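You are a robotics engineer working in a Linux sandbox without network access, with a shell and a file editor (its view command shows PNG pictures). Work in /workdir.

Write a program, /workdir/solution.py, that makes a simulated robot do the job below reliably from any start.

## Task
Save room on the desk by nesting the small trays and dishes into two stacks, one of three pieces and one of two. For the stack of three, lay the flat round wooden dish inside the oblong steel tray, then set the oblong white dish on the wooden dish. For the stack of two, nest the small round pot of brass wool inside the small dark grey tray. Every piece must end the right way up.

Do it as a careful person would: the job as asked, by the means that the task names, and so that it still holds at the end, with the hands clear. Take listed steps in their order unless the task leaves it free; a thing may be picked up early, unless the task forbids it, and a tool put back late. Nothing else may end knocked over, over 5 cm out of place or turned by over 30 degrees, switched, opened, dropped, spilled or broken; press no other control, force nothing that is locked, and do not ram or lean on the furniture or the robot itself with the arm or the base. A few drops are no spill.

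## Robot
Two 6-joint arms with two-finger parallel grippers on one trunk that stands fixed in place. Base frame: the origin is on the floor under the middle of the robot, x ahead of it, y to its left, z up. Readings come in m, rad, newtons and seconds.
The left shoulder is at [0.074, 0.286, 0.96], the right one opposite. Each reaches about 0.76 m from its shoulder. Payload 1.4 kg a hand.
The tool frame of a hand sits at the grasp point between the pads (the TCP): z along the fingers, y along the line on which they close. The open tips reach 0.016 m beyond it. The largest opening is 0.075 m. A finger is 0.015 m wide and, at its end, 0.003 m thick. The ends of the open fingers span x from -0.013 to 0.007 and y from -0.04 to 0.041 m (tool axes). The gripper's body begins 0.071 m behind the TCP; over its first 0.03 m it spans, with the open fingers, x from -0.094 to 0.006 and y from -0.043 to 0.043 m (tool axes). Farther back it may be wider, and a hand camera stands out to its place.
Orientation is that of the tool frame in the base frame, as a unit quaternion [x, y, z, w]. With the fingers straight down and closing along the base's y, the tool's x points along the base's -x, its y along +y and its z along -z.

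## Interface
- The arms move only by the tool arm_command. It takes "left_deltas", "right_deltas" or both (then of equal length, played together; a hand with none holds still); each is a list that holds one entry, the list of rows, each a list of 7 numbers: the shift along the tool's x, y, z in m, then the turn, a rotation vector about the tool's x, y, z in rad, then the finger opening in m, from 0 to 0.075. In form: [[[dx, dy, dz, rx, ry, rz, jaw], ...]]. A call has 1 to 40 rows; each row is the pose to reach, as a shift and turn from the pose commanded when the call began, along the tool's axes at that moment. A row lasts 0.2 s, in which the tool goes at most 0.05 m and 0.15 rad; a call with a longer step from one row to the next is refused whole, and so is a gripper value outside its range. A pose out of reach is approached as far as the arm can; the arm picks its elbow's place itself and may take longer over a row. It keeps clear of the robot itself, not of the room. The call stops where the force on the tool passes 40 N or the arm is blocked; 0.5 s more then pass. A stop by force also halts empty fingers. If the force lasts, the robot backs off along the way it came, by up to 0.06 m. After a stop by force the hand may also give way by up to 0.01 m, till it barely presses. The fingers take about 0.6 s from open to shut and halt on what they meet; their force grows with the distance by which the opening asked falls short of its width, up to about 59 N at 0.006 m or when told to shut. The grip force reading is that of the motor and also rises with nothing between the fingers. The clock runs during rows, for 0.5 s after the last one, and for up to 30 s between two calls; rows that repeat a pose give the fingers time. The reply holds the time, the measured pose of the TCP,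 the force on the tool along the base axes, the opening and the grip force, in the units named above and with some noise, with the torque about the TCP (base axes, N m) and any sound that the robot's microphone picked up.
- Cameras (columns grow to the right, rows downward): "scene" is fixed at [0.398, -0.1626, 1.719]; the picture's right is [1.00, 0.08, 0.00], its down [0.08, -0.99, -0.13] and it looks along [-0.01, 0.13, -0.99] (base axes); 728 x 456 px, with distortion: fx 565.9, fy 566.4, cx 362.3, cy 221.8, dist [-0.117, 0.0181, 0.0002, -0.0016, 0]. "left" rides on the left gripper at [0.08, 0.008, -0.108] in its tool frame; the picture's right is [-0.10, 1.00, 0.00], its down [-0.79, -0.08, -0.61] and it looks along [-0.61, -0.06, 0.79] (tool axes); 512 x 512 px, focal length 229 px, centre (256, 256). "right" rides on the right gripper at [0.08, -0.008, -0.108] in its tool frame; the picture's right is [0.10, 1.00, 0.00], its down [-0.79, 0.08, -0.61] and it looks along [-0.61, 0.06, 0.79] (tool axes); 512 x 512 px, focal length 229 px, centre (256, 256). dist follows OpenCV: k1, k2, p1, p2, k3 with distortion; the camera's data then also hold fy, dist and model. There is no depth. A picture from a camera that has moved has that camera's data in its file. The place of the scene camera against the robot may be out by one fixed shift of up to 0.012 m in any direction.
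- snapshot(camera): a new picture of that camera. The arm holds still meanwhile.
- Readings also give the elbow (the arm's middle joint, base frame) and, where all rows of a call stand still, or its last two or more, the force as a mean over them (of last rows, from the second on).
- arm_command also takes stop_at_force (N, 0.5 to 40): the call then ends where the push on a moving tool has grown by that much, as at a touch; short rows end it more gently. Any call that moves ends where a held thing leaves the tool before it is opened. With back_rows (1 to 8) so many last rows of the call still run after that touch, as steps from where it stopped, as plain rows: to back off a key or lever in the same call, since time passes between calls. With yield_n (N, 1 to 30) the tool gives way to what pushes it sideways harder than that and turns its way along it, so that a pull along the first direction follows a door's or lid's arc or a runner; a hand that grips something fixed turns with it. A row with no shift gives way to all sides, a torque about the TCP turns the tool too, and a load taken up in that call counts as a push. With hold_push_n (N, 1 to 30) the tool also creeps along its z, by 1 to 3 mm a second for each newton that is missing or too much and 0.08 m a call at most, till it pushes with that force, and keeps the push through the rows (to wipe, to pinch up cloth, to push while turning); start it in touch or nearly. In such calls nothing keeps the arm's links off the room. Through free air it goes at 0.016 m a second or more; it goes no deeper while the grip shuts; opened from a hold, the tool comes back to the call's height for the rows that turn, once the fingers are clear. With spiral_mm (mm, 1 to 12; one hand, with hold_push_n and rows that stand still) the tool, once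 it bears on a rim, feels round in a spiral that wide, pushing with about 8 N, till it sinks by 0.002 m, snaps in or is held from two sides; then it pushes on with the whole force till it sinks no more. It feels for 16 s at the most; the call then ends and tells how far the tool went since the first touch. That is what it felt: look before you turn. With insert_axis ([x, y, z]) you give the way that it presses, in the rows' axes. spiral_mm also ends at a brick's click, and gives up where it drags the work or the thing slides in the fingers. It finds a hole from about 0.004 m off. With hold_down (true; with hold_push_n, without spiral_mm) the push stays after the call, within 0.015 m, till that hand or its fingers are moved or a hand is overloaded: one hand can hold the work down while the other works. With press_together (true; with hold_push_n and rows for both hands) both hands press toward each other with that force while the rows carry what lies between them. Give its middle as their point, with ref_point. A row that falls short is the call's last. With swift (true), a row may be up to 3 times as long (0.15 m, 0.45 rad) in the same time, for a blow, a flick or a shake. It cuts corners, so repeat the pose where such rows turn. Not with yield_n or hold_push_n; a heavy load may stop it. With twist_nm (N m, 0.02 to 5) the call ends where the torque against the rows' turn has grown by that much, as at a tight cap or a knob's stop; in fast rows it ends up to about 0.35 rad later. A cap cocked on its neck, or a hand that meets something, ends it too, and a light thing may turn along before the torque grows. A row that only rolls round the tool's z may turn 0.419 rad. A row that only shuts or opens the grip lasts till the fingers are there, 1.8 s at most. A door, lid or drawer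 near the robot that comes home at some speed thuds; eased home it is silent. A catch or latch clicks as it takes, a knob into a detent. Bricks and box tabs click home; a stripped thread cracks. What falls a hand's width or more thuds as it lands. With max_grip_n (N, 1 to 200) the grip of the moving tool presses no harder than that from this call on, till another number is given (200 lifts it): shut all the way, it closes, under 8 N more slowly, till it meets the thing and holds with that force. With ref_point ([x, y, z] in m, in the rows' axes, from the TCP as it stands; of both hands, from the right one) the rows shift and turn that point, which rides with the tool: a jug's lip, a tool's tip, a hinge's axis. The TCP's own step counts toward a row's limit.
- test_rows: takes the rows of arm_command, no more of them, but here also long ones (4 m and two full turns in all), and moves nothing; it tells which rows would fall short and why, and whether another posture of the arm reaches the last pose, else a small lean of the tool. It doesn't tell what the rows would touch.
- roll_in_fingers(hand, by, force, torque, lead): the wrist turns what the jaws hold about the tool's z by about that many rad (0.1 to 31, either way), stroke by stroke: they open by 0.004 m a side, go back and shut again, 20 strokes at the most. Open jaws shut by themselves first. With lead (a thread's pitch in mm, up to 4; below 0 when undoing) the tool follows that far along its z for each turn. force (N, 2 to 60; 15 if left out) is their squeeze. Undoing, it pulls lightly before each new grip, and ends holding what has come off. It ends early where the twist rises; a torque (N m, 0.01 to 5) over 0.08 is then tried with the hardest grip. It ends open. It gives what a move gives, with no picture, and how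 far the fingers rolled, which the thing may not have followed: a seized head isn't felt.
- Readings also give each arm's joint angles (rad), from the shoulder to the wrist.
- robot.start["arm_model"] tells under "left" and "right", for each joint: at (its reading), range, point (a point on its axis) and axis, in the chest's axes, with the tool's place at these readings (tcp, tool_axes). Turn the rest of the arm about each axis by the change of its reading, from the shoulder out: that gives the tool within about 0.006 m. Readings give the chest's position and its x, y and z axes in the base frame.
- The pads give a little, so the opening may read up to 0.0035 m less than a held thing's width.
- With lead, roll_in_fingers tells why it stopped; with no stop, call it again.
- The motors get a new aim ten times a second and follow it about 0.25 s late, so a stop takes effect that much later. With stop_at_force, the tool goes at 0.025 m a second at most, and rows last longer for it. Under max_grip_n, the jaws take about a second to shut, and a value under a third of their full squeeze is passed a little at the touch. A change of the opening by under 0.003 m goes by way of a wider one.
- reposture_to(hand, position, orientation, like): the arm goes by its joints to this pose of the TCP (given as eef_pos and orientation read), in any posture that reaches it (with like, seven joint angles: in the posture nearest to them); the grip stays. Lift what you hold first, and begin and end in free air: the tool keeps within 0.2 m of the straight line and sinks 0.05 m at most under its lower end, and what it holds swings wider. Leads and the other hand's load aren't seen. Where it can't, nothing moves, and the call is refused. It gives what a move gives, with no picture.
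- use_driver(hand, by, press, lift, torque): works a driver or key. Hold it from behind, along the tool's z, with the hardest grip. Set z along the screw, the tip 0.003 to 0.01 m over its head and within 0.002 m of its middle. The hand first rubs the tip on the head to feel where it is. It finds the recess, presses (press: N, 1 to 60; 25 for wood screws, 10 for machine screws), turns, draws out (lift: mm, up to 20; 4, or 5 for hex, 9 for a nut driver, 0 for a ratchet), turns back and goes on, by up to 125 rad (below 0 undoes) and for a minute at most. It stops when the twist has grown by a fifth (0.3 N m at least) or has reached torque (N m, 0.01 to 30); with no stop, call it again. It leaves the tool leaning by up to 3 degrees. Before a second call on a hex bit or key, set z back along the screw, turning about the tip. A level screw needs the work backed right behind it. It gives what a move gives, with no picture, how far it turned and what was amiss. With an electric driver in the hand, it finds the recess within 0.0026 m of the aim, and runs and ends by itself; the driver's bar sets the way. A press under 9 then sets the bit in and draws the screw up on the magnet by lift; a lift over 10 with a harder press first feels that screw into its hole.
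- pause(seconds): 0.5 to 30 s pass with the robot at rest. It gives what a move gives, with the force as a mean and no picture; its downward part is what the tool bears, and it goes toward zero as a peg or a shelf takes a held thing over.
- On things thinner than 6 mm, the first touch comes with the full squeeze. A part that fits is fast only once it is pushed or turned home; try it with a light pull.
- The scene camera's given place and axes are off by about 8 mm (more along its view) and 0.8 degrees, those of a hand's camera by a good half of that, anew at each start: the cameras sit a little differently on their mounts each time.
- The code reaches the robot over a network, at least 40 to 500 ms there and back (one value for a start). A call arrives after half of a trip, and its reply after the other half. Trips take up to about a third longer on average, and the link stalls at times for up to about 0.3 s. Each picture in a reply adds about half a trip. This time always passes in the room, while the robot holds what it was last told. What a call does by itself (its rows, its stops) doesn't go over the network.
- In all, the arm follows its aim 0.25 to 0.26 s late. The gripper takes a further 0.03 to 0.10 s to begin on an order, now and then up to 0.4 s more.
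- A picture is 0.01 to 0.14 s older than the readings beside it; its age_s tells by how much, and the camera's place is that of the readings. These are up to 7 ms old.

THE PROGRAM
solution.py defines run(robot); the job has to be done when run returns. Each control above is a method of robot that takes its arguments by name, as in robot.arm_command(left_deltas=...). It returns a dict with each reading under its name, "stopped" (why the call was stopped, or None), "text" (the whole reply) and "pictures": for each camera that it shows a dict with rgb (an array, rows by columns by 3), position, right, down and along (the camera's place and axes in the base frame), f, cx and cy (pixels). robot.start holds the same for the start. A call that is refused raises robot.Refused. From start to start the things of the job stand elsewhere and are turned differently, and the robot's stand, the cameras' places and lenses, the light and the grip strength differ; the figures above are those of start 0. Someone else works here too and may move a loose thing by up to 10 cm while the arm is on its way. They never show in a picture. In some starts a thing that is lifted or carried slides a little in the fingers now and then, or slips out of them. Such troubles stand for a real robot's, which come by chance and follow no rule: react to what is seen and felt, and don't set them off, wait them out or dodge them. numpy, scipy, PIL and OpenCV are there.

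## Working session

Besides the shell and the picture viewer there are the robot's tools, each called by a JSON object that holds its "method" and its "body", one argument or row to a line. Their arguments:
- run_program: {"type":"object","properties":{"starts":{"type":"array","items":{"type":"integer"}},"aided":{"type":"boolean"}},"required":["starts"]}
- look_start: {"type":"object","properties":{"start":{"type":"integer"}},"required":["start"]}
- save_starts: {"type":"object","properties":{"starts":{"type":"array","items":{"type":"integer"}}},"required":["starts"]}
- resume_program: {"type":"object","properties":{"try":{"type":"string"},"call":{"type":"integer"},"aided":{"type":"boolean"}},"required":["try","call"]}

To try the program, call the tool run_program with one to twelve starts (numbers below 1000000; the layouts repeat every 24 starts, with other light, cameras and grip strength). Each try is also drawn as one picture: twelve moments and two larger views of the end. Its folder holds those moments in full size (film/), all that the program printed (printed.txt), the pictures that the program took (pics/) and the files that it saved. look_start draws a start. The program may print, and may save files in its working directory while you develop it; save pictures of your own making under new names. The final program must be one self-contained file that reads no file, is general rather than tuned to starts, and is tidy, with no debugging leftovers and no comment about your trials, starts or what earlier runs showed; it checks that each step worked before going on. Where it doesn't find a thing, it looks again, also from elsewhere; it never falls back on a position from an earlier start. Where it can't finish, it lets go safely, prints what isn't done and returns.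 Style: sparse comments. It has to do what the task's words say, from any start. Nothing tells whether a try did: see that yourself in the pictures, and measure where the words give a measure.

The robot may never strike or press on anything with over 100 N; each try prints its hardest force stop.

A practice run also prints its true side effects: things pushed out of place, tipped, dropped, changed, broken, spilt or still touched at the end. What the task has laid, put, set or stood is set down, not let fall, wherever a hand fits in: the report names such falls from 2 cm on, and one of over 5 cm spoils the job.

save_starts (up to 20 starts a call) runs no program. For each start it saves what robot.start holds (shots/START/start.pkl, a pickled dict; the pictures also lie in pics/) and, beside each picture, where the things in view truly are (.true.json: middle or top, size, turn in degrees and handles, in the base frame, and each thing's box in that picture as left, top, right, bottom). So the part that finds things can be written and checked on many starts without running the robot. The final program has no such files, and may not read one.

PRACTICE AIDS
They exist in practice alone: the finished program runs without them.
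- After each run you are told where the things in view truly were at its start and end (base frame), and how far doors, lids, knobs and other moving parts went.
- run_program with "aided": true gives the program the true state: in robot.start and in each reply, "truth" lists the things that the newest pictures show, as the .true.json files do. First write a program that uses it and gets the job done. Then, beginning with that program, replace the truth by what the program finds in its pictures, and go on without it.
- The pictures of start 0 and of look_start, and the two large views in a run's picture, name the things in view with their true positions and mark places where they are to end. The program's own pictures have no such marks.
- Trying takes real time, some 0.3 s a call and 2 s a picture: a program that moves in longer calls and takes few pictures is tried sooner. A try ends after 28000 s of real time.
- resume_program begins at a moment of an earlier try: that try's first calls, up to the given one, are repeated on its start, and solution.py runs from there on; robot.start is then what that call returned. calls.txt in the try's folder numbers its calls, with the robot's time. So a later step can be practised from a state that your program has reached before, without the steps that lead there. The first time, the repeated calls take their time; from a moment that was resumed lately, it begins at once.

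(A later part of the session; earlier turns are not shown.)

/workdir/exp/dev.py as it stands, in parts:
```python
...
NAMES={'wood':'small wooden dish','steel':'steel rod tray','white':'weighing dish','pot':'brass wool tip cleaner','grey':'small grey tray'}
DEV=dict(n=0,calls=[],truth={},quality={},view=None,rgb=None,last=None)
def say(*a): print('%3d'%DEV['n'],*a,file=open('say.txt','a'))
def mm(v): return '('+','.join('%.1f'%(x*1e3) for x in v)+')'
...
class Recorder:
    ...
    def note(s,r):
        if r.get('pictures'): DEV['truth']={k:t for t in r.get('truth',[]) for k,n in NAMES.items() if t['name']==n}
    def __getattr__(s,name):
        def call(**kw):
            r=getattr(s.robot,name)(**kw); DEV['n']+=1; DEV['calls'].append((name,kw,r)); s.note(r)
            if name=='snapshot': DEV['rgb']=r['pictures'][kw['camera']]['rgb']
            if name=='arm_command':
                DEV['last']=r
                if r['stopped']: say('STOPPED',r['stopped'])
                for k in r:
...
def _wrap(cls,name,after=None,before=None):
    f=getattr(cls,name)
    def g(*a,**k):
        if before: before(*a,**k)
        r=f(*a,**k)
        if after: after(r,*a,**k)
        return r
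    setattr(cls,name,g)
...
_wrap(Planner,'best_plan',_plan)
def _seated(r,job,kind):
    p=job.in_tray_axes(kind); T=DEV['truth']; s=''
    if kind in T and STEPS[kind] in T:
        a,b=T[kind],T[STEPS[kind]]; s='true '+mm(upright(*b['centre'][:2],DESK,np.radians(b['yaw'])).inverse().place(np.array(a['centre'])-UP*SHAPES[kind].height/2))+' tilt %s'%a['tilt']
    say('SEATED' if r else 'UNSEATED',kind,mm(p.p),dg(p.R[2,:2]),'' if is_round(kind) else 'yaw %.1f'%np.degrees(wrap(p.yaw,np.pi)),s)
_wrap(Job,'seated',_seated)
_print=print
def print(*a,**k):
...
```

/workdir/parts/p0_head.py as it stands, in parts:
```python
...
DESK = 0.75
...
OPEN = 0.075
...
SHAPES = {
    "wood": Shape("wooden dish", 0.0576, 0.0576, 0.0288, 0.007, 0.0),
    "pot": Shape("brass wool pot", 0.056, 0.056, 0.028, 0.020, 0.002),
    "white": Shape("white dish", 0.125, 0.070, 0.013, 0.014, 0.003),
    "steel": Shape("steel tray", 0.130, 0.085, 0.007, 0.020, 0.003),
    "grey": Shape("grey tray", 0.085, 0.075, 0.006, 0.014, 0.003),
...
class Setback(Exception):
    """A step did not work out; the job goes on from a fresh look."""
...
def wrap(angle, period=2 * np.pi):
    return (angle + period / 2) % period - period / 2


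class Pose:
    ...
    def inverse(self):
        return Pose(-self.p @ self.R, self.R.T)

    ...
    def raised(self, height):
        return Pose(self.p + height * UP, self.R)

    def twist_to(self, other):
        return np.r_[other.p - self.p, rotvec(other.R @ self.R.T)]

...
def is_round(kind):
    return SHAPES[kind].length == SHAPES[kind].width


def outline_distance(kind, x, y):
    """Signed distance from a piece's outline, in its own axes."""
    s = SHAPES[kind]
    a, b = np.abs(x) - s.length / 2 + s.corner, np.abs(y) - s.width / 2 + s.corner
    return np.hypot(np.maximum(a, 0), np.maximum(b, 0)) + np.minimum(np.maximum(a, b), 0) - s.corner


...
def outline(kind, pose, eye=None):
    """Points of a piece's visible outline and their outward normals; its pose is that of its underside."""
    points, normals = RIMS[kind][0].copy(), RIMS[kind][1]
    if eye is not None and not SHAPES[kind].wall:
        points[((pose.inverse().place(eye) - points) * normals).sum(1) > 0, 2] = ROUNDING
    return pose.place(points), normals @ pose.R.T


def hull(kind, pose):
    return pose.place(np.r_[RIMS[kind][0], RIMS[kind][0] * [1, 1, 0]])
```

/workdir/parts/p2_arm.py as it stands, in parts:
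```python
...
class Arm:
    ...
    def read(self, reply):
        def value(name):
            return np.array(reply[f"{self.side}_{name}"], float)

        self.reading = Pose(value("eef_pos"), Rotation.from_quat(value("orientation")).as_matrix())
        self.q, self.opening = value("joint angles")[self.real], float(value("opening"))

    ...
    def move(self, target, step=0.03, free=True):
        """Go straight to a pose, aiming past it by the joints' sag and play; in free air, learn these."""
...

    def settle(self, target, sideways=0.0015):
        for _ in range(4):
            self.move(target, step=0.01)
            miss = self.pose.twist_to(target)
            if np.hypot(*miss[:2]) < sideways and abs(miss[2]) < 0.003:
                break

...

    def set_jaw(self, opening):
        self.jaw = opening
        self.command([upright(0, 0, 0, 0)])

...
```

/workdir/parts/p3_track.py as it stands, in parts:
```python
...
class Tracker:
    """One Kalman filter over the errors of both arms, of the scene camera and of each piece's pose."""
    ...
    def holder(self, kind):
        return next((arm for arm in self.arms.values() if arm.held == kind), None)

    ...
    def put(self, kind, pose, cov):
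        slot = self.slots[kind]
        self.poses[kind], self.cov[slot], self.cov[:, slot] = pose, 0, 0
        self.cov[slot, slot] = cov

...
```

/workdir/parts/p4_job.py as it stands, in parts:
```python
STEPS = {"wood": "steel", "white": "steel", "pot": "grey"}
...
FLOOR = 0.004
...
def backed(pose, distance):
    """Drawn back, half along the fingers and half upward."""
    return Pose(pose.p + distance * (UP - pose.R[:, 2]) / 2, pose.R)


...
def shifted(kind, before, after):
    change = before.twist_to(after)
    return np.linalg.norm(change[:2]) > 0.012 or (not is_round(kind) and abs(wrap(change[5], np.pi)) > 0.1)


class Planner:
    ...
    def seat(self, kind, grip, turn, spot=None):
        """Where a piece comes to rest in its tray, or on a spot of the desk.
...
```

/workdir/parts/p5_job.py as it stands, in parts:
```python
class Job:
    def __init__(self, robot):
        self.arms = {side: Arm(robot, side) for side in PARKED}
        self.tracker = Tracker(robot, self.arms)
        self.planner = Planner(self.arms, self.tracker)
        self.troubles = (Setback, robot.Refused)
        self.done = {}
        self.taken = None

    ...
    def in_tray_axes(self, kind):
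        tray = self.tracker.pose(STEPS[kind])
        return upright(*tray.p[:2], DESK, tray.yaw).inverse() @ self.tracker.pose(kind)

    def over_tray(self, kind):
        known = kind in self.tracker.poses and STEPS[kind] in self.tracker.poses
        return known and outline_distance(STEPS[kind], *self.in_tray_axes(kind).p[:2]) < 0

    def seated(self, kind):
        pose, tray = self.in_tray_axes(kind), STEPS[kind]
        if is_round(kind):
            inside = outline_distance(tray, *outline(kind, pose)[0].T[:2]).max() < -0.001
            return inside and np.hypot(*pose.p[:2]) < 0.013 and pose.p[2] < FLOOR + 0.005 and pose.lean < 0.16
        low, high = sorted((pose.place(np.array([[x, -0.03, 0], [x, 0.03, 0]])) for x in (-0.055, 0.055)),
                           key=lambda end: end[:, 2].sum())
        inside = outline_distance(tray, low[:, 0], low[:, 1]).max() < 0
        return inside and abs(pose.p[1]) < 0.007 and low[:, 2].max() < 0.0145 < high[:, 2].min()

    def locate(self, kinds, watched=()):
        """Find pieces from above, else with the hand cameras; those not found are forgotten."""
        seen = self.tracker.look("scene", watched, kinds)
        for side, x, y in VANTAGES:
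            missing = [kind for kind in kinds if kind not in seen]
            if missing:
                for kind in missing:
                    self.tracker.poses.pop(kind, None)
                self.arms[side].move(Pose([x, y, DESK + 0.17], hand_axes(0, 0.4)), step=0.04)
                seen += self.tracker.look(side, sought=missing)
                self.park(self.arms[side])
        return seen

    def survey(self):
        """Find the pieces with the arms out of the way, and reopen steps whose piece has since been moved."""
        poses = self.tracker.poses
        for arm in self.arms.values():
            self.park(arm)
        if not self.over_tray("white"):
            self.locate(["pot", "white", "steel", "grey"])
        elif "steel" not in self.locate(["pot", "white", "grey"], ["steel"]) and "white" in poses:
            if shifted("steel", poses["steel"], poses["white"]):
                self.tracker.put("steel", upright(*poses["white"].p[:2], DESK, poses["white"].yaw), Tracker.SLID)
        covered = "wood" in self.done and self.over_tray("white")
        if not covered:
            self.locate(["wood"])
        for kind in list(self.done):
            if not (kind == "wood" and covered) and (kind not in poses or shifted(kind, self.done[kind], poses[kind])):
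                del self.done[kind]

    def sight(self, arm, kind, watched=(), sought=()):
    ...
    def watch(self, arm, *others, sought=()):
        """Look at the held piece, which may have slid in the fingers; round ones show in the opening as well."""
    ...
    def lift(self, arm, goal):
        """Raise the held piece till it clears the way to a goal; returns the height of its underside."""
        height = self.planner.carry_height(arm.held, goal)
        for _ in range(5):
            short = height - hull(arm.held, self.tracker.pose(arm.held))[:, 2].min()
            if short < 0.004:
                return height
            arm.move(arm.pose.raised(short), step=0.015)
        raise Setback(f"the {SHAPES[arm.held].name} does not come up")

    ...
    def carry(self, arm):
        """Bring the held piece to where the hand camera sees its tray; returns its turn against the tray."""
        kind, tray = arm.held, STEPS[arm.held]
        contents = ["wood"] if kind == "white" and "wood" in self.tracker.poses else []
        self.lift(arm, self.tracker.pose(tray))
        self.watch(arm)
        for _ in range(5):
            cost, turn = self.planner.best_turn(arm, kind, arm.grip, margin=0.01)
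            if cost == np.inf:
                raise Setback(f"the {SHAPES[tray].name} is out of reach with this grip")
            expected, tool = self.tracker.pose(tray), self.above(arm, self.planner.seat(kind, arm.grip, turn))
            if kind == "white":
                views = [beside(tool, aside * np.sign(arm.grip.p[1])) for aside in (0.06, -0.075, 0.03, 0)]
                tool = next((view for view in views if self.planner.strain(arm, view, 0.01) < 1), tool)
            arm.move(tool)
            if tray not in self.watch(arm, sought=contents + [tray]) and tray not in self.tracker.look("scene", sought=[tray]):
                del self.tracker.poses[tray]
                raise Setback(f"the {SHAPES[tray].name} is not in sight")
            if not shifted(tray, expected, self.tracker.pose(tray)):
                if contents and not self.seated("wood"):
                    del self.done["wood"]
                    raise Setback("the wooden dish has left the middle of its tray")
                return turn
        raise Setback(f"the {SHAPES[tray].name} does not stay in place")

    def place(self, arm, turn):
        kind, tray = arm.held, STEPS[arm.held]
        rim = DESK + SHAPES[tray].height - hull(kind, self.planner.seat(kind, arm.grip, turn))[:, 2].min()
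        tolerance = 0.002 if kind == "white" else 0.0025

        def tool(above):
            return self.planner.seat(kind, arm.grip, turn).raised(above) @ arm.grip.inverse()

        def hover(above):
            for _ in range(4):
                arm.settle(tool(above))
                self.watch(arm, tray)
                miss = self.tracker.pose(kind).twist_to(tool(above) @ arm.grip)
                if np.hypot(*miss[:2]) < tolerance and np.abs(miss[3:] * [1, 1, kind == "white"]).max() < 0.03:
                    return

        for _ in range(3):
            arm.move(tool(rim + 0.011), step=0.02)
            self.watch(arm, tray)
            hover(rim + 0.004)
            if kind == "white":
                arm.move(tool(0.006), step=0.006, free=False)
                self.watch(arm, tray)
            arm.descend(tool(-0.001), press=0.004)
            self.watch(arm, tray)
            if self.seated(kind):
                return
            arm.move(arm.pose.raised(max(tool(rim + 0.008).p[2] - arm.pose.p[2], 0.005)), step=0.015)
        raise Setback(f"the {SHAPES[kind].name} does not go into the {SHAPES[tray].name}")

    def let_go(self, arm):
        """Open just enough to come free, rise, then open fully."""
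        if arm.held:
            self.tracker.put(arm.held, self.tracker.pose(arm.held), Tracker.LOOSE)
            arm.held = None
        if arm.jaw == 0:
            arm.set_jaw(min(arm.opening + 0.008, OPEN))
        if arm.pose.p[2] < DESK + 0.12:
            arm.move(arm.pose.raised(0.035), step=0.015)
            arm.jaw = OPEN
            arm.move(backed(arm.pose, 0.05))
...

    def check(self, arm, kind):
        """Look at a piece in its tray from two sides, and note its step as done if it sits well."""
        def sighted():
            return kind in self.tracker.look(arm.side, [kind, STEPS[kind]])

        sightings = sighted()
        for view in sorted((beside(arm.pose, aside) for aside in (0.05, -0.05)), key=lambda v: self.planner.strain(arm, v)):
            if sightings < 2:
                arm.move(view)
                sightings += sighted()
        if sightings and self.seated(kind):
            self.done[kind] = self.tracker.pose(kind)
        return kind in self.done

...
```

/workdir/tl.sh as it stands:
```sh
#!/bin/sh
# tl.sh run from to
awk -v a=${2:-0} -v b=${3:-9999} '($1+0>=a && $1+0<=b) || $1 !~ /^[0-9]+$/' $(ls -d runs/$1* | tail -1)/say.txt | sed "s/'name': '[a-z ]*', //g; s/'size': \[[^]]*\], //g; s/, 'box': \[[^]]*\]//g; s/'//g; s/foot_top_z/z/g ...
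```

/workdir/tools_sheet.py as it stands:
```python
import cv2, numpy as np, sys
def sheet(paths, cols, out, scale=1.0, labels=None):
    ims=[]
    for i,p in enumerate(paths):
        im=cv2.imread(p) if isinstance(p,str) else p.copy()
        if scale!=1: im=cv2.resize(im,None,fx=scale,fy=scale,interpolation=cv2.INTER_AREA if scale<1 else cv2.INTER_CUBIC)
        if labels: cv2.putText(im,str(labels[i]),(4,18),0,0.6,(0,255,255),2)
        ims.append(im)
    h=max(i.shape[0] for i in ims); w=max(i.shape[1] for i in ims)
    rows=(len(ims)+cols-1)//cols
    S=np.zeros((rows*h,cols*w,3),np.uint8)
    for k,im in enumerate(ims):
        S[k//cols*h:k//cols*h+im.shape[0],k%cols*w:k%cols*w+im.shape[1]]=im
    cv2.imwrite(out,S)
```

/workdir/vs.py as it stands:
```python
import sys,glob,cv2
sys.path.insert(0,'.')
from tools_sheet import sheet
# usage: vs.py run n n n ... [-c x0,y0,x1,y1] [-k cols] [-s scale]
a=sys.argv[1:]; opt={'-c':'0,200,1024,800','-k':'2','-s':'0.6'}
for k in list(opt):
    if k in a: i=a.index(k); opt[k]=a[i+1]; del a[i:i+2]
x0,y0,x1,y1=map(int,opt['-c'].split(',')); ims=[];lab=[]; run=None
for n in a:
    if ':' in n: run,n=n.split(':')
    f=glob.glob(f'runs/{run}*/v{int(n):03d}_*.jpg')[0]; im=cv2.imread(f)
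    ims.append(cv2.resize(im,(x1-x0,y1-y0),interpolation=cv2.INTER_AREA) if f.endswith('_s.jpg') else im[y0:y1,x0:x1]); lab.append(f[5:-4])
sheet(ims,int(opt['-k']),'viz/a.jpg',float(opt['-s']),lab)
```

```bash
cd /workdir && python - <<'E'
s=open('parts/p2_arm.py').read()
a=s.index('    def settle(');b=s.index('    def set_jaw(')
s=s[:a]+'''    def settle(self, target, sideways):
        for _ in range(4):
            self.move(target, step=0.01)
            miss = self.pose.twist_to(target)
            if np.hypot(*miss[:2]) < sideways and abs(miss[2]) < 0.0055:
                break

    def descend(self, target, near=0.0015, press=0.005):
        """Go down to a pose or onto what lies in the way, aiming deeper where friction holds the arm up."""
        extra = 0.0
        for _ in range(3):
            self.move(target.raised(-extra), step=0.006, free=False)
            short = self.pose.p[2] - target.p[2]
            if short < near or extra >= press:
                break
            extra = min(extra + short, press)

'''+s[b:]
open('parts/p2_arm.py','w').write(s)
s=open('parts/p5_job.py').read()
a=s.index('    def place(');b=s.index('    def check(')
s=s[:a]+'''    def place(self, arm, turn):
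        kind, tray = arm.held, STEPS[arm.held]
        rim = DESK + SHAPES[tray].height - hull(kind, self.planner.seat(kind, arm.grip, turn))[:, 2].min()

        def tool(above):
            return self.planner.seat(kind, arm.grip, turn).raised(above) @ arm.grip.inverse()

        def lined_up():
            miss = self.tracker.pose(kind).twist_to(self.planner.seat(kind, arm.grip, turn))
            return np.hypot(*miss[:2]) < 0.003 and np.abs(miss[3:] * [1, 1, kind == "white"]).max() < 0.035

        for _ in range(3):
            if kind == "white":
                arm.move(tool(rim + 0.012), step=0.02)
                self.watch(arm, tray)
            for _ in range(4):
                arm.settle(tool(rim + 0.007), sideways=0.002)
                self.watch(arm, tray)
                if lined_up():
                    break
            if kind == "white":
                arm.move(tool(0.006), step=0.005, free=False)
                self.watch(arm, tray)
            arm.descend(tool(0), near=0.0025 if is_round(kind) else 0.001, press=0.004)
            self.watch(arm, tray)
            if self.seated(kind):
                return
            arm.move(arm.pose.raised(max(tool(rim + 0.01).p[2] - arm.pose.p[2], 0.005)), step=0.007)
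        raise Setback(f"the {SHAPES[kind].name} does not go into the {SHAPES[tray].name}")

    def let_go(self, arm):
        """Open just enough to come free, rise, then open fully."""
        if arm.held:
            self.tracker.put(arm.held, self.tracker.pose(arm.held), Tracker.LOOSE)
            arm.held = None
        if arm.jaw == 0:
            arm.set_jaw(min(arm.opening + 0.007, OPEN))
        if arm.pose.p[2] < DESK + 0.07:
            arm.move(arm.pose.raised(0.03), step=0.006)
        arm.jaw = OPEN
        if arm.pose.p[2] < DESK + 0.11:
            arm.move(backed(arm.pose, 0.055))

'''+s[b:]
s=s.replace("arm.move(arm.pose.raised(short), step=0.015)","arm.move(arm.pose.raised(short), step=0.01)")
a=s.index('    def seated(');b=s.index('    def locate(')
s=s[:a]+'''    def seated(self, kind, slack=0.0):
        pose, tray = self.in_tray_axes(kind), STEPS[kind]
        if is_round(kind):
            inside = outline_distance(tray, *outline(kind, pose)[0].T[:2]).max() < slack - 0.0015
            down = pose.p[2] < FLOOR + 0.005 + slack and pose.lean < 0.14 + 20 * slack
            return inside and down and np.hypot(*pose.p[:2]) < 0.013 + slack
        low, high = sorted((pose.place(np.array([[x, -0.03, 0], [x, 0.03, 0]])) for x in (-0.055, 0.055)),
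                           key=lambda end: end[:, 2].sum())
        inside = outline_distance(tray, low[:, 0], low[:, 1]).max() < slack and abs(pose.p[1]) < 0.007 + slack
        return inside and low[:, 2].max() < 0.0145 + slack and high[:, 2].min() > 0.0145 - slack

'''+s[b:]
s=s.replace('''        for kind in list(self.done):
            if not (kind == "wood" and covered) and (kind not in poses or shifted(kind, self.done[kind], poses[kind])):
                del self.done[kind]
''','''        self.done = {kind for kind in self.done
                     if (kind == "wood" and covered) or (self.over_tray(kind) and self.seated(kind, slack=0.002))}
''')
s=s.replace("self.done = {}","self.done = set()").replace('del self.done["wood"]','self.done.discard("wood")').replace("self.done[kind] = self.tracker.pose(kind)","self.done.add(kind)")
s=s.replace('''if contents and not self.seated("wood"):''','''if contents and not self.seated("wood", slack=0.002):''')
open('parts/p5_job.py','w').write(s)
s=open('exp/dev.py').read()
s=s.replace("def _seated(r,job,kind):","def _seated(r,job,kind,slack=0):\n    if slack and r: return")
s=s.replace("""        if r.get('pictures'): DEV['truth']={k:t for t in r.get('truth',[]) for k,n in NAMES.items() if t['name']==n}
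""","""        if r.get('pictures'):
            DEV['truth']={k:t for t in r.get('truth',[]) for k,n in NAMES.items() if t['name']==n}
            for k,t in DEV['truth'].items():
                o=DEV.setdefault('old',{}).setdefault(k,t); d=np.subtract(t['centre'],o['centre']); y=wrap(t['yaw']-o['yaw'],360)
                held='job' in DEV and (DEV['job'].tracker.holder(k) or k in DEV.get('was',()))
                if held: DEV['old'][k]=t
                elif np.linalg.norm(d)>0.0025 or (abs(y)>2 and not is_round(k)): say('MOVED',k,mm(d),'%.0f'%y,'T',t['tilt']); DEV['old'][k]=t
""")
s=s.replace("_print=print","_wrap(Job,'__init__',lambda r,job,*a: DEV.update(job=job))\n_print=print")
open('exp/dev.py','w').write(s)
E
./build.sh exp/dev.py; cat > sm.sh <<'E'
#!/bin/sh
# summary of runs
for d in runs/$1*; do echo "== $d $(tail -1 $d/calls.txt | cut -c1-40)"; grep -E "PLAN|SEATED|PRINT|MOVED|STOP|Trace|Error|NOTE" $d/say.txt | awk '/PLAN/{k=$3$4$5$6; if(k==last)next; last=k} {print}' | sed 's/ family [0-9]//; s/  */ /g' | cut -c1-120 | tr '\n' ';' ; echo; done
E
chmod +x sm.sh
```

```text
(no output)
```

{"method": "run_program", "body": {
  "starts": [6,16,15,19,1,18],
  "aided": true
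}}

```text
start 6: the program ran to its end; ended at 243 s after 138 calls; force stops 0; side effects: none; picture: runs/017_start6/film.png
truly, at the start (base frame, m): small wooden dish middle [0.604, -0.16, 0.753], turned -88.0 degrees; steel rod tray middle [0.559, 0.092, 0.76], turned -45.0 degrees; weighing dish middle [0.407, 0.197, 0.757], turned -145.0 degrees; brass wool tip cleaner middle [0.501, -0.013, 0.76], turned 134.0 degrees; small grey tray middle [0.686, -0.049, 0.757], turned -45.0 degrees; rechargeable battery middle [0.212, 0.283, 0.757], turned -45.0 degrees; rechargeable battery middle [0.248, 0.318, 0.757], turned -45.0 degrees; solder wire reel middle [0.421, 0.357, 0.764], turned -45.0 degrees; rechargeable battery middle [0.283, 0.353, 0.757], turned -45.0 degrees; small copper square middle [0.555, 0.315, 0.764], turned -37.0 degrees; heatproof tile middle [0.555, 0.315, 0.756], turned -45.0 degrees; soldering iron lead middle [0.4, 0.478, 0.757]; soldering iron middle [0.574, 0.522, 0.788], turned -45.0 degrees; soldering iron rest middle [0.555, 0.506, 0.772], turned -45.0 degrees; mobile phone middle [0.739, 0.124, 0.754], turned -52.0 degrees
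truly, at the end (base frame, m): steel rod tray middle [0.558, 0.091, 0.76], turned -45.0 degrees; weighing dish middle [0.561, 0.09, 0.771], turned 135.0 degrees; brass wool tip cleaner middle [0.683, -0.05, 0.764], turned 123.0 degrees; small grey tray middle [0.686, -0.049, 0.757], turned -45.0 degrees; rechargeable battery middle [0.283, 0.353, 0.757], turned -45.0 degrees; soldering iron lead middle [0.4, 0.478, 0.757]; rechargeable battery middle [0.248, 0.318, 0.757], turned -45.0 degrees; solder wire reel middle [0.421, 0.357, 0.764], turned -45.0 degrees; rechargeable battery middle [0.212, 0.283, 0.757], turned -45.0 degrees; soldering heat dial middle [0.466, 0.598, 0.79], turned to 0.0 degrees (shut 0.0, open 240.0); soldering station switch middle [0.506, 0.57, 0.786], turned to -11.0 degrees (shut -11.0, open 11.0); soldering iron middle [0.574, 0.522, 0.788], turned -45.0 degrees; soldering iron rest middle [0.555, 0.506, 0.772], turned -45.0 degrees; small copper square middle [0.555, 0.315, 0.764], turned -37.0 degrees; heatproof tile middle [0.555, 0.315, 0.756], turned -45.0 degrees; soldering station middle [0.527, 0.64, 0.797], turned -45.0 degrees
truly, parts that move: soldering heat dial turns from 0 (shut) to 240 (open) degrees: 0 at the start, 0 to 0 on the way, 0 at the end; soldering station switch turns from -11 (shut) to 11 (open) degrees: -11 at the start, -11 to -11 on the way, -11 at the end
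Both stacks are done.

start 16: the program ran to its end; ended at 193 s after 115 calls; force stops 0; side effects: none; picture: runs/017_start16/film.png
truly, at the start (base frame, m): small wooden dish middle [0.663, -0.187, 0.753], turned 155.0 degrees; steel rod tray middle [0.54, 0.156, 0.76], turned -128.0 degrees; weighing dish middle [0.382, 0.085, 0.757], turned 169.0 degrees; brass wool tip cleaner middle [0.583, -0.119, 0.76], turned 74.0 degrees; small grey tray middle [0.552, -0.01, 0.757], turned 48.0 degrees; solder wire reel middle [0.35, 0.357, 0.764], turned -45.0 degrees; rechargeable battery middle [0.177, 0.318, 0.757], turned -45.0 degrees; rechargeable battery middle [0.212, 0.353, 0.757], turned -45.0 degrees; small copper square middle [0.484, 0.315, 0.764], turned -37.0 degrees; heatproof tile middle [0.484, 0.315, 0.756], turned -45.0 degrees; soldering iron lead middle [0.329, 0.478, 0.757]; mobile phone middle [0.668, 0.124, 0.754], turned -52.0 degrees; soldering iron middle [0.503, 0.522, 0.788], turned -45.0 degrees
truly, at the end (base frame, m): steel rod tray middle [0.541, 0.156, 0.76], turned -128.0 degrees; weighing dish middle [0.544, 0.16, 0.771], turned -128.0 degrees; brass wool tip cleaner middle [0.556, -0.005, 0.764], turned 102.0 degrees; small grey tray middle [0.556, 0.001, 0.757], turned 70.0 degrees; solder wire reel middle [0.35, 0.357, 0.764], turned -45.0 degrees; soldering iron lead middle [0.329, 0.478, 0.757]; rechargeable battery middle [0.212, 0.353, 0.757], turned -45.0 degrees; soldering iron middle [0.503, 0.522, 0.788], turned -45.0 degrees; soldering heat dial middle [0.395, 0.598, 0.79], turned to 0.0 degrees (shut 0.0, open 240.0); soldering station switch middle [0.436, 0.57, 0.786], turned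 to -11.0 degrees (shut -11.0, open 11.0); rechargeable battery middle [0.177, 0.318, 0.757], turned -45.0 degrees; soldering iron rest middle [0.484, 0.506, 0.772], turned -45.0 degrees; small copper square middle [0.484, 0.315, 0.764], turned -37.0 degrees; heatproof tile middle [0.484, 0.315, 0.756], turned -45.0 degrees; soldering station middle [0.456, 0.64, 0.797], turned -45.0 degrees; battery charger middle [0.647, 0.463, 0.763], turned -45.0 degrees
truly, parts that move: soldering heat dial turns from 0 (shut) to 240 (open) degrees: 0 at the start, 0 to 0 on the way, 0 at the end; soldering station switch turns from -11 (shut) to 11 (open) degrees: -11 at the start, -11 to -11 on the way, -11 at the end
Both stacks are done.

start 15: the program ran to its end; ended at 162 s after 103 calls; force stops 0; side effects: none; picture: runs/017_start15/film.png
truly, at the start (base frame, m): small wooden dish middle [0.577, -0.198, 0.753], turned -104.0 degrees; steel rod tray middle [0.521, 0.045, 0.76], turned 164.0 degrees; weighing dish middle [0.369, 0.163, 0.757], turned -118.0 degrees; brass wool tip cleaner middle [0.411, -0.053, 0.76], turned 173.0 degrees; small grey tray middle [0.651, -0.085, 0.757], turned -45.0 degrees; rechargeable battery middle [0.177, 0.247, 0.757], turned -45.0 degrees; rechargeable battery middle [0.212, 0.283, 0.757], turned -45.0 degrees; rechargeable battery middle [0.248, 0.318, 0.757], turned -45.0 degrees; solder wire reel middle [0.385, 0.322, 0.764], turned -45.0 degrees; small copper square middle [0.52, 0.279, 0.764], turned -37.0 degrees; heatproof tile middle [0.52, 0.279, 0.756], turned -45.0 degrees
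truly, at the end (base frame, m): steel rod tray middle [0.522, 0.045, 0.76], turned 164.0 degrees; weighing dish middle [0.526, 0.045, 0.771], turned 164.0 degrees; brass wool tip cleaner middle [0.649, -0.086, 0.764], turned 158.0 degrees; small grey tray middle [0.651, -0.085, 0.757], turned -45.0 degrees; soldering iron lead middle [0.364, 0.443, 0.757]; rechargeable battery middle [0.248, 0.318, 0.757], turned -45.0 degrees; solder wire reel middle [0.385, 0.322, 0.764], turned -45.0 degrees; rechargeable battery middle [0.212, 0.283, 0.757], turned -45.0 degrees; rechargeable battery middle [0.177, 0.247, 0.757], turned -45.0 degrees; small copper square middle [0.52, 0.279, 0.764], turned -37.0 degrees; heatproof tile middle [0.52, 0.279, 0.756], turned -45.0 degrees; printed mouse pad middle [-0.045, 0.588, 0.754], turned -44.0 degrees
truly, parts that move: soldering heat dial turns from 0 (shut) to 240 (open) degrees: 0 at the start, 0 to 0 on the way, 0 at the end; soldering station switch turns from -11 (shut) to 11 (open) degrees: -11 at the start, -11 to -11 on the way, -11 at the end
Both stacks are done.

start 19: the program ran to its end; ended at 180 s after 111 calls; force stops 0; side effects: none; picture: runs/017_start19/film.png
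truly, at the start (base frame, m): small wooden dish middle [0.624, -0.2, 0.753], turned -138.0 degrees; steel rod tray middle [0.535, 0.01, 0.76], turned -52.0 degrees; weighing dish middle [0.351, 0.109, 0.757], turned 162.0 degrees; brass wool tip cleaner middle [0.476, -0.09, 0.76], turned -171.0 degrees; small grey tray middle [0.64, -0.083, 0.757], turned 137.0 degrees; rechargeable battery middle [0.177, 0.247, 0.757], turned -45.0 degrees; rechargeable battery middle [0.212, 0.283, 0.757], turned -45.0 degrees; rechargeable battery middle [0.248, 0.318, 0.757], turned -45.0 degrees; solder wire reel middle [0.385, 0.322, 0.764], turned -45.0 degrees; small copper square middle [0.52, 0.279, 0.764], turned -37.0 degrees; heatproof tile middle [0.52, 0.279, 0.756], turned -45.0 degrees
truly, at the end (base frame, m): steel rod tray middle [0.531, 0.007, 0.76], turned -52.0 degrees; weighing dish middle [0.539, 0.003, 0.772], turned 128.0 degrees; brass wool tip cleaner middle [0.645, -0.081, 0.764], turned -178.0 degrees; small grey tray middle [0.64, -0.083, 0.757], turned 137.0 degrees; soldering iron lead middle [0.364, 0.443, 0.757]; solder wire reel middle [0.385, 0.322, 0.764], turned -45.0 degrees; rechargeable battery middle [0.248, 0.318, 0.757], turned -45.0 degrees; rechargeable battery middle [0.212, 0.283, 0.757], turned -45.0 degrees; soldering heat dial middle [0.43, 0.563, 0.79], turned to 0.0 degrees (shut 0.0, open 240.0); soldering station switch middle [0.471, 0.535, 0.786], turned to -11.0 degrees (shut -11.0, open 11.0); soldering iron middle [0.539, 0.487, 0.788], turned -45.0 degrees; rechargeable battery middle [0.177, 0.247, 0.757], turned -45.0 degrees; soldering iron rest middle [0.52, 0.47, 0.772], turned -45.0 degrees; soldering station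 middle [0.491, 0.605, 0.797], turned -45.0 degrees; small copper square middle [0.52, 0.279, 0.764], turned -37.0 degrees; heatproof tile middle [0.52, 0.279, 0.756], turned -45.0 degrees
truly, parts that move: soldering heat dial turns from 0 (shut) to 240 (open) degrees: 0 at the start, 0 to 0 on the way, 0 at the end; soldering station switch turns from -11 (shut) to 11 (open) degrees: -11 at the start, -11 to -11 on the way, -11 at the end
Both stacks are done.

start 1: the program ran to its end; ended at 385 s after 179 calls; force stops 0; side effects: cell tray was pushed out of place; cell tray was dropped, not set down; picture: runs/017_start1/film.png
truly, at the start (base frame, m): small wooden dish middle [0.504, -0.225, 0.753], turned 167.0 degrees; steel rod tray middle [0.486, 0.09, 0.76], turned -139.0 degrees; weighing dish middle [0.296, 0.142, 0.757], turned -5.0 degrees; brass wool tip cleaner middle [0.338, -0.056, 0.76], turned -119.0 degrees; small grey tray middle [0.589, -0.107, 0.757], turned -158.0 degrees; solder wire reel middle [0.315, 0.322, 0.764], turned -45.0 degrees; small copper square middle [0.449, 0.279, 0.764], turned -37.0 degrees; heatproof tile middle [0.449, 0.279, 0.756], turned -45.0 degrees; rechargeable battery middle [0.177, 0.318, 0.757], turned -45.0 degrees; mobile phone middle [0.633, 0.089, 0.754], turned -52.0 degrees; soldering iron lead middle [0.294, 0.443, 0.757]; soldering iron middle [0.468, 0.487, 0.788], turned -45.0 degrees; soldering iron rest middle [0.449, 0.47, 0.772], turned -45.0 degrees
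truly, at the end (base frame, m): steel rod tray middle [0.482, 0.094, 0.76], turned -139.0 degrees; weighing dish middle [0.488, 0.094, 0.771], turned 41.0 degrees; brass wool tip cleaner middle [0.497, -0.047, 0.764], turned -129.0 degrees; small grey tray middle [0.489, -0.053, 0.757], turned -148.0 degrees; soldering iron lead middle [0.294, 0.443, 0.757]; solder wire reel middle [0.315, 0.322, 0.764], turned -45.0 degrees; soldering station switch middle [0.4, 0.535, 0.786], turned to -11.0 degrees (shut -11.0, open 11.0); soldering iron middle [0.468, 0.487, 0.788], turned -45.0 degrees; soldering iron rest middle [0.449, 0.47, 0.772], turned -45.0 degrees; rechargeable battery middle [0.177, 0.318, 0.757], turned -45.0 degrees; soldering station middle [0.42, 0.605, 0.797], turned -45.0 degrees; small copper square middle [0.449, 0.279, 0.764], turned -37.0 degrees; heatproof tile middle [0.449, 0.279, 0.756], turned -45.0 degrees; soldering station plug middle [0.511, 0.71, 0.842], turned -45.0 degrees; battery charger middle [0.611, 0.428, 0.763], turned -45.0 degrees; soldering station cord middle [0.509, 0.667, 0.768]
truly, parts that move: soldering heat dial turns from 0 (shut) to 240 (open) degrees: 0 at the start, 0 to 0 on the way, 0 at the end; soldering station switch turns from -11 (shut) to 11 (open) degrees: -11 at the start, -11 to -11 on the way, -11 at the end; left contact spring slides from 0 (shut) to 4 (open) mm: -0 at the start, -0 to -0 on the way, -0 at the end; right contact spring slides from 0 (shut) to 4 (open) mm: -0 at the start, -0 to -0 on the way, -0 at the end
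Setback: the brass wool pot does not sit well.
Setback: the brass wool pot is nowhere in sight.
Setback: the brass wool pot is nowhere in sight.
Setback: the brass wool pot is nowhere in sight.
Setback: the brass wool pot is nowhere in sight.
Setback: the grey tray is nowhere in sight.
Both stacks are done.

start 18: the program ran to its end; ended at 165 s after 101 calls; force stops 0; side effects: none; picture: runs/017_start18/film.png
truly, at the start (base frame, m): small wooden dish middle [0.583, -0.192, 0.753], turned -111.0 degrees; steel rod tray middle [0.51, 0.091, 0.76], turned 137.0 degrees; weighing dish middle [0.317, 0.163, 0.757], turned 165.0 degrees; brass wool tip cleaner middle [0.458, -0.127, 0.76], turned -4.0 degrees; small grey tray middle [0.637, -0.087, 0.757], turned -143.0 degrees; solder wire reel middle [0.35, 0.357, 0.764], turned -45.0 degrees; rechargeable battery middle [0.177, 0.318, 0.757], turned -45.0 degrees; small copper square middle [0.484, 0.315, 0.764], turned -37.0 degrees; heatproof tile middle [0.484, 0.315, 0.756], turned -45.0 degrees; rechargeable battery middle [0.212, 0.353, 0.757], turned -45.0 degrees; mobile phone middle [0.668, 0.124, 0.754], turned -52.0 degrees; soldering iron lead middle [0.329, 0.478, 0.757]
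truly, at the end (base frame, m): steel rod tray middle [0.51, 0.091, 0.76], turned 137.0 degrees; weighing dish middle [0.512, 0.088, 0.771], turned 137.0 degrees; brass wool tip cleaner middle [0.643, -0.086, 0.764], turned -5.0 degrees; small grey tray middle [0.644, -0.083, 0.757], turned -133.0 degrees; solder wire reel middle [0.35, 0.357, 0.764], turned -45.0 degrees; soldering iron lead middle [0.329, 0.478, 0.757]; rechargeable battery middle [0.212, 0.353, 0.757], turned -45.0 degrees; rechargeable battery middle [0.177, 0.318, 0.757], turned -45.0 degrees; soldering iron middle [0.503, 0.522, 0.788], turned -45.0 degrees; soldering heat dial middle [0.395, 0.598, 0.79], turned to 0.0 degrees (shut 0.0, open 240.0); soldering station switch middle [0.436, 0.57, 0.786], turned to -11.0 degrees (shut -11.0, open 11.0); small copper square middle [0.484, 0.315, 0.764], turned -37.0 degrees; heatproof tile middle [0.484, 0.315, 0.756], turned -45.0 degrees; soldering iron rest middle [0.484, 0.506, 0.772], turned -45.0 degrees; soldering station middle [0.456, 0.64, 0.797], turned -45.0 degrees; battery charger middle [0.647, 0.463, 0.763], turned -45.0 degrees
truly, parts that move: soldering heat dial turns from 0 (shut) to 240 (open) degrees: 0 at the start, 0 to 0 on the way, 0 at the end; soldering station switch turns from -11 (shut) to 11 (open) degrees: -11 at the start, -11 to -11 on the way, -11 at the end
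Both stacks are done.
```

```bash
cd /workdir && ./sm.sh 017; grep -A9 "SEATED pot" runs/017_start1/say.txt | head -12 | cut -c1-170; grep -B3 -A6 "SEATED pot" runs/017_start16/say.txt | head -11 | cut -c1-170
```

```text
== runs/017_start1 179 384.6 s snapshot
 7 PLAN wood right tilt 28 cost 1.52; 26 SEATED wood (-1.5,1.5,5.2) (-0.7,-0.6) true (1.5,-1.3,4.5) tilt 2; 32 SEATED wood (-0.9,1.0,4.2) (-2.1,-0.4) true (1.5,-1.3,3.5) tilt 0; 35 PLAN white left tilt 0 cost 0.16; 62 SEATED white (5.8,-0.2,15.4) (-6.0,0.1) yaw -0.1 true (-5.0,0.4,14.0) tilt 6; 66 MOVED wood (-3.0,3.0,-1.0) 0 T 0; 66 MOVED steel (-4.0,4.0,0.0) 0 T 0; 68 SEATED white (4.9,-3.2,15.2) (-5.6,1.1) yaw 0.5 true (-4.5,3.9,14.0) tilt 6; 70 PLAN pot right tilt 28 cost 1.44; 76 MOVED pot (28.0,87.0,0.0) 0 T 0; 97 SEATED pot (2.3,0.3,5.3) (-0.6,-0.4) true (-2.2,-0.2,5.0) tilt 1;101 MOVED pot (-21.0,-8.0,71.0) 0 T 2;101 MOVED grey (-21.0,-7.0,71.0) 0 T 2;103 MOVED pot (18.0,-49.0,1.0) 0 T 2;103 MOVED grey (18.0,-50.0,2.0) -1 T 2;105 MOVED pot (-35.0,99.0,-1.0) 1 T 2;105 MOVED grey (-35.0,99.0,-1.0) 1 T 2;105 PRINT Setback: the brass wool pot does not sit well.;108 MOVED pot (-245.0,-389.0,126.0) -37 T 27;108 MOVED grey (-257.0,-383.0,133.0) -36 T 27;113 MOVED pot (84.0,268.0,-54.0) 17 T 5;113 MOVED grey (85.0,263.0,-60.0) 17 T 5;116 MOVED pot (125.0,165.0,2.0) -1 T 4;116 MOVED grey (125.0,165.0,2.0) -1 T 4;119 MOVED pot (-213.0,-432.0,49.0) -15 T 29;119 MOVED grey (-214.0,-427.0,55.0) -16 T 29;120 PRINT Setback: the brass wool pot is nowhere in sight.;126 MOVED pot (83.0,270.0,-49.0) 16 T 6;126 MOVED grey (83.0,265.0,-55.0) 17 T 6;129 MOVED pot (129.0,161.0,-3.0) 0 T 6;129 MOVED grey (129.0,161.0,-3.0) 0 T 6;132 MOVED pot (-213.0,-435.0,49.0) -15 T 31;132 MOVED grey (-214.0,-431.0,56.0) -17 T 31;133 PRINT Setback: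 the brass wool pot is nowhere in sight.;139 MOVED pot (84.0,275.0,-48.0) 15 T 7;139 MOVED grey (86.0,271.0,-54.0) 17 T 7;142 MOVED pot (127.0,156.0,-2.0) 1 T 7;142 MOVED grey (127.0,156.0,-3.0) 0 T 7;145 MOVED pot (-211.0,-429.0,51.0) -15 T 31;145 MOVED grey (-212.0,-425.0,57.0) -17 T 31;146 PRINT Setback: the brass wool pot is nowhere in sight.;152 MOVED pot (88.0,271.0,-48.0) 15 T 8;152 MOVED grey (88.0,267.0,-53.0) 17 T 8;155 MOVED pot (125.0,161.0,-4.0) 0 T 8;155 MOVED grey (125.0,161.0,-4.0) 0 T 8;158 MOVED pot (-215.0,-433.0,50.0) -14 T 32;158 MOVED grey (-215.0,-429.0,56.0) -16 T 32;159 PRINT Setback: the brass wool pot is nowhere in sight.;165 MOVED pot (89.0,272.0,-51.0) 15 T 8;165 MOVED grey (89.0,268.0,-57.0) 17 T 8;168 MOVED pot (123.0,160.0,-1.0) 0 T 9;168 MOVED grey (123.0,160.0,-1.0) 0 T 9;169 NOTE heard thud;171 MOVED pot (-16.0,-24.0,-139.0) 35 T 0;171 MOVED grey (-10.0,-30.0,-141.0) 28 T 0;172 PRINT Setback: the grey tray is nowhere in sight.;173 PLAN pot left tilt 28 cost 1.84;177 SEATED pot (9.5,1.0,3.5) (-0.7,-0.0) true (-10.0,-0.8,4.0) tilt 0;179 PRINT Both stacks are done.;
== runs/017_start15 103 161.9 s snapshot
 4 PLAN wood right tilt 28 cost 1.34; 10 MOVED wood (54.0,-41.0,1.0) 1 T 0; 32 SEATED wood (-1.7,-1.8,6.3) (-1.6,-0.1) true (-0.6,1.9,5.5) tilt 3; 38 SEATED wood (-0.7,0.3,4.5) (-0.9,0.7) true (-0.6,1.9,3.5) tilt 0; 41 PLAN white left tilt 15 cost 0.76; 65 SEATED white (-5.6,0.0,14.6) (5.6,0.2) yaw 0.1 true (-4.8,-1.4,17.0) tilt 5; 69 MOVED white (-1.0,0.0,-3.0) 0 T 6; 71 SEATED white (-2.8,-2.0,15.1) (5.4,-0.3) yaw -0.2 true (-3.8,-1.1,14.0) tilt 6; 73 PLAN pot right tilt 38 cost 2.08; 75 PLAN pot right tilt 42 cost 2.19; 95 SEATED pot (-0.1,0.5,6.3) (0.2,0.1) true (0.0,-1.4,5.0) tilt 2;101 SEATED pot (-0.0,0.4,3.5) (-0.5,0.0) true (-0.7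,-2.1,4.0) tilt 0;103 PRINT Both stacks are done.;
== runs/017_start16 115 192.9 s snapshot
 4 PLAN wood right tilt 42 cost 2.65; 5 PLAN wood to spot (402.0,-20.0) right tilt 28 cost 1.40; 5 PLAN wood from spot left tilt 8 cost 0.25; 7 PLAN wood to spot (402.0,-20.0) right tilt 34 cost 1.64; 26 MOVED wood (-1.0,-2.0,-28.0) -1 T 0; 27 PLAN wood left tilt 8 cost 0.32; 29 PLAN wood left tilt 15 cost 0.54; 46 SEATED wood (0.5,1.1,5.3) (0.2,1.4) true (-0.2,-1.4,4.5) tilt 1; 52 SEATED wood (0.3,1.4,5.7) (-0.7,2.4) true (0.4,-2.2,3.5) tilt 0; 55 PLAN white left tilt 0 cost 0.16; 81 SEATED white (5.3,-0.4,15.0) (-6.1,-0.1) yaw -0.0 true (-5.0,-0.1,15.0) tilt 6; 87 SEATED white (6.1,-1.5,15.2) (-6.0,1.3) yaw 0.1 true (-5.0,-0.1,14.0) tilt 6; 89 PLAN pot right tilt 28 cost 1.50;107 SEATED pot (-1.5,-0.8,5.5) (0.7,0.1) true (-3.5,0.9,5.0) tilt 1;111 MOVED pot (7.0,7.0,-1.0) 17 T 0;111 MOVED grey (4.0,11.0,0.0) 22 T 0;113 SEATED pot (6.4,0.6,4.2) (-0.8,-0.4) true (-5.6,-2.1,4.0) tilt 0;115 PRINT Both stacks are done.;
== runs/017_start18 101 164.7 s snapshot
 7 PLAN wood right tilt 34 cost 1.64; 28 SEATED wood (-0.8,0.5,6.6) (0.2,-0.1) true (0.0,1.4,5.5) tilt 2; 34 SEATED wood (-0.6,0.2,4.7) (-1.5,-0.5) true (-1.4,1.5,3.5) tilt 0; 37 PLAN white left tilt 8 cost 0.32; 60 SEATED white (-3.7,0.5,15.1) (-6.0,-0.1) yaw -0.0 true (-3.5,0.8,15.0) tilt 6; 66 SEATED white (-2.9,0.7,14.9) (-5.5,-0.7) yaw -0.0 true (-3.5,0.8,14.0) tilt 6; 68 PLAN pot right tilt 38 cost 2.32; 93 SEATED pot (0.7,-0.5,6.6) (0.1,0.1) true (-1.6,1.2,5.0) tilt 2; 97 MOVED pot (4.0,1.0,-1.0) 3 T 0; 97 MOVED grey (7.0,4.0,0.0) 10 T 0; 99 SEATED pot (-3.4,-1.0,4.2) (-0.7,0.1) true (2.9,1.3,4.0) tilt 0;101 PRINT Both stacks are done.;
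== runs/017_start19 111 179.7 s snapshot
 4 PLAN wood right tilt 28 cost 1.21; 10 MOVED wood (42.0,-47.0,1.0) -1 T 0; 15 PLAN wood right tilt 38 cost 2.00; 37 SEATED wood (-0.4,0.1,4.8) (0.9,0.1) true (0.2,-1.4,4.5) tilt 2; 43 SEATED wood (-1.9,-5.5,1.1) (-1.1,-2.8) true (0.2,-1.4,3.5) tilt 0; 46 PLAN white left tilt 15 cost 0.71; 71 SEATED white (-7.7,-0.9,15.2) (-6.5,-0.3) yaw 0.1 true (7.0,0.9,15.0) tilt 6; 75 MOVED wood (-3.0,-2.0,-1.0) 0 T 0; 75 MOVED steel (-4.0,-3.0,0.0) 0 T 0; 77 SEATED white (-7.5,-3.4,15.1) (-5.8,-0.7) yaw 0.2 true (8.1,3.8,15.0) tilt 6; 79 PLAN pot right tilt 42 cost 2.21;103 SEATED pot (-2.5,-4.3,6.3) (1.0,0.8) true (-2.3,-4.9,4.0) tilt 1;109 SEATED pot (-2.2,-4.6,4.8) (-0.7,0.3) true (-2.3,-4.9,4.0) tilt 0;111 PRINT Both stacks are done.;
== runs/017_start6 138 242.5 s snapshot
 6 PLAN wood right tilt 42 cost 2.18; 8 PLAN wood right tilt 38 cost 1.89; 28 SEATED wood (0.5,-1.3,4.9) (0.3,0.1) true (-0.7,-0.7,4.5) tilt 2; 34 SEATED wood (0.8,-1.4,4.7) (-1.6,0.0) true (-0.7,-0.7,3.5) tilt 0; 37 PLAN white left tilt 15 cost 0.85; 60 SEATED white (-3.4,-0.5,14.0) (6.3,0.0) yaw 0.2 true (2.8,0.0,14.0) tilt 6; 66 SEATED white (-3.1,-0.4,14.7) (5.8,0.5) yaw 0.2 true (2.8,1.4,14.0) tilt 6; 68 PLAN pot right tilt 46 cost 2.69; 69 PLAN pot to spot (418.0,18.0) right tilt 15 cost 0.56; 69 PLAN pot from spot right tilt 46 cost 2.69; 71 PLAN pot right tilt 46 cost 2.67;130 SEATED pot (1.0,1.2,8.0) (2.8,1.5) true (-0.7,-2.1,5.0) tilt 2;136 SEATED pot (1.5,2.4,4.7) (-0.9,-0.0) true (-1.4,-2.8,4.0) tilt 0;138 PRINT Both stacks are done.;
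 97 SEATED pot (2.3,0.3,5.3) (-0.6,-0.4)  true (-2.2,-0.2,5.0) tilt 1
 98   jaw r 61.8 -> 61.2 0.0 F [-0.2, 1.5, 1.5] z 25.1
 99   move r to (589.5,-105.8,55.1) err (-3.0,-0.9,-3.6) (-0.2,0.4,-0.3) e1.04 F [0.0, 0.1, -2.7] open 61.2 
100   move r to (574.8,-110.7,103.6) err (-5.7,-3.2,-6.4) (-0.3,1.3,-0.1) e1.07 F [0.6, 0.1, -3.0] open 62.0 
101 MOVED pot (-21.0,-8.0,71.0) 0 T 2
101 MOVED grey (-21.0,-7.0,71.0) 0 T 2
101 look r pot MISSING|grey MISSING
102   move r to (585.8,-161.1,97.3) err (1.3,-1.8,0.9) (-0.0,-0.4,-0.4) e1.06 F [-8.0, -2.3, -0.7] open 62.2 
103 MOVED pot (18.0,-49.0,1.0) 0 T 2
103 MOVED grey (18.0,-50.0,2.0) -1 T 2
--
177 SEATED pot (9.5,1.0,3.5) (-0.7,-0.0)  true (-10.0,-0.8,4.0) tilt 0
105 look r pot q0.61 z18.8 l1.3 e(-7.0,-1.7,-0.2) T1 grip(8.1,0.0,22.5)|grey q0.80 z-0.2 l0.1 e(-9.3,-1.6,-0.2)0.3 T0
106   move r to (539.8,-13.4,27.7) err (-0.6,-0.8,1.5) (-0.3,0.2,0.0) e0.96 F [2.8, 0.2, -0.6] open 53.8 contact
107 look r pot q0.71 z5.5 l0.7 e(-6.8,-1.3,0.5) T1 grip(7.9,0.1,21.5)|grey q0.86 z-0.2 l0.1 e(-9.3,-1.6,-0.2)0.3 T0
107 SEATED pot (-1.5,-0.8,5.5) (0.7,0.1)  true (-3.5,0.9,5.0) tilt 1
108   jaw r 60.8 -> 61.1 0.1 F [2.0, 1.1, -0.3] z 28.0
109   move r to (539.7,-16.3,58.0) err (3.0,2.2,2.5) (0.4,-0.7,0.0) e0.90 F [0.3, 0.4, -1.9] open 61.1 
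110   move r to (531.5,-20.8,112.2) err (-1.4,-1.8,-4.9) (-0.5,0.7,0.1) e0.91 F [1.1, 0.6, -1.5] open 74.9 
111 MOVED pot (7.0,7.0,-1.0) 17 T 0
111 MOVED grey (4.0,11.0,0.0) 22 T 0
111 look r pot q0.95 z4.5 l1.1 e(-10.3,-2.9,0.5) T0|white q0.90 z12.7 l5.5 e(-8.4,-2.4,-1.3)-0.2 T6|grey MISSING
112   move r to (501.3,21.7,108.3) err (0.5,1.6,0.8) (0.5,-0.3,0.4) e0.90 F [-5.3, -3.8, -0.2] open 74.9 
```

```bash
cd /workdir && W=175 ./tl.sh 017_start6 82 112 | sed 's/white q[^|]*|//; s/ F \[[^]]*\]//'; python vs.py 017_start6:88 91 94 -c 250,200,800,600 -k 3 -s 0.9
```

```text
 82   move r to (448.5,-48.1,150.5) err (0.7,0.8,-1.3) (-0.5,0.3,0.0) e2.03 open 75.2 
 83 look r pot q0.97 z-0.1 l0.1 e(-0.0,-1.0,-0.1) T0|grey
 83 PLAN pot  right tilt 46 family 0 cost 2.67
 84   move r to (469.6,-34.4,91.2) err (0.1,-0.5,1.4) (-0.2,-0.1,0.1) e2.01 open 75.2 
 85 look r pot q0.92 z-0.1 l0.1 e(-0.1,-1.0,-0.1) T0|grey
 86   move r to (481.7,-26.6,57.3) err (1.3,-0.3,-0.4) (-0.0,-0.1,-0.2) e1.98 open 75.2 
 87 look r pot q0.78 z-0.1 l0.1 e(-0.1,-1.0,-0.1) T0
 88   move r to (487.1,-23.1,42.0) err (0.3,-0.9,0.9) (-0.2,0.0,-0.0) e1.95 open 75.2 
 89   move r to (493.7,-18.7,23.4) err (-1.0,0.2,-0.3) (0.0,-0.2,-0.1) e1.93 open 75.2 contact
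 90 look r pot MISSING
 92 look r pot MISSING
 93   move r to (469.7,-33.6,88.2) err (-0.2,-0.8,-0.5) (0.0,-0.1,-0.0) e2.03 open 75.2 
 94   move r to (448.6,-48.3,150.5) err (-1.0,-0.3,-2.0) (-0.3,0.3,-0.0) e2.03 open 75.2 
 95 look r pot q0.97 z-0.1 l0.1 e(-0.1,-1.0,-0.1) T0|grey
 95 PLAN pot  right tilt 46 family 0 cost 2.69
 96   move r to (469.6,-34.4,91.2) err (0.1,1.1,1.5) (0.1,-0.1,0.2) e2.01 open 75.2 
 97 look r pot q0.95 z-0.1 l0.1 e(-0.1,-1.0,-0.1) T0|grey
 98   move r to (481.6,-26.6,57.3) err (-0.2,-0.2,1.4) (0.2,-0.1,0.1) e1.98 open 75.2 
 99 look r pot q0.85 z-0.1 l0.1 e(-0.1,-1.0,-0.1) T0
100   move r to (487.0,-23.0,42.0) err (2.1,0.3,0.2) (0.3,-0.1,-0.1) e1.95 open 75.2 
101   move r to (487.0,-23.0,42.0) err (-1.0,-0.1,-1.0) (-0.4,0.1,-0.2) e1.96 open 75.2 
102   move r to (493.7,-18.7,23.4) err (-0.7,-2.0,-0.1) (-0.3,0.1,-0.4) e1.93 open 75.2 contact
103 look r pot MISSING
105 look r pot MISSING
106   move r to (470.1,-35.3,88.5) err (2.1,1.5,-0.8) (0.3,-0.6,0.1) e2.02 open 75.2 
107   move r to (448.5,-48.1,150.6) err (-0.6,0.7,0.0) (0.0,0.2,-0.0) e2.03 open 75.2 
108 look r pot q1.00 z-0.1 l0.1 e(-0.1,-1.0,-0.1) T0|grey
108 PLAN pot  right tilt 46 family 0 cost 2.68
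109   move r to (469.6,-34.4,91.2) err (0.1,-1.6,-1.1) (-0.0,0.2,-0.2) e2.01 open 75.2 
110 look r pot q0.98 z-0.1 l0.1 e(-0.1,-1.0,-0.1) T0|grey
111   move r to (481.7,-26.6,57.3) err (-0.4,0.1,-0.9) (-0.2,0.1,-0.2) e1.98 open 75.2 
112 look r pot q0.79 z-0.1 l0.1 e(-0.1,-1.0,-0.1) T0Traceback (most recent call last):
  File "/workdir/vs.py", line 11, in <module>
    f=glob.glob(f'runs/{run}*/v{int(n):03d}_*.jpg')[0]; im=cv2.imread(f)
      ~~~~~~~~~~~~~~~~~~~~~~~~~~~~~~~~~~~~~~~~~~~~~^^^
IndexError: list index out of range
```

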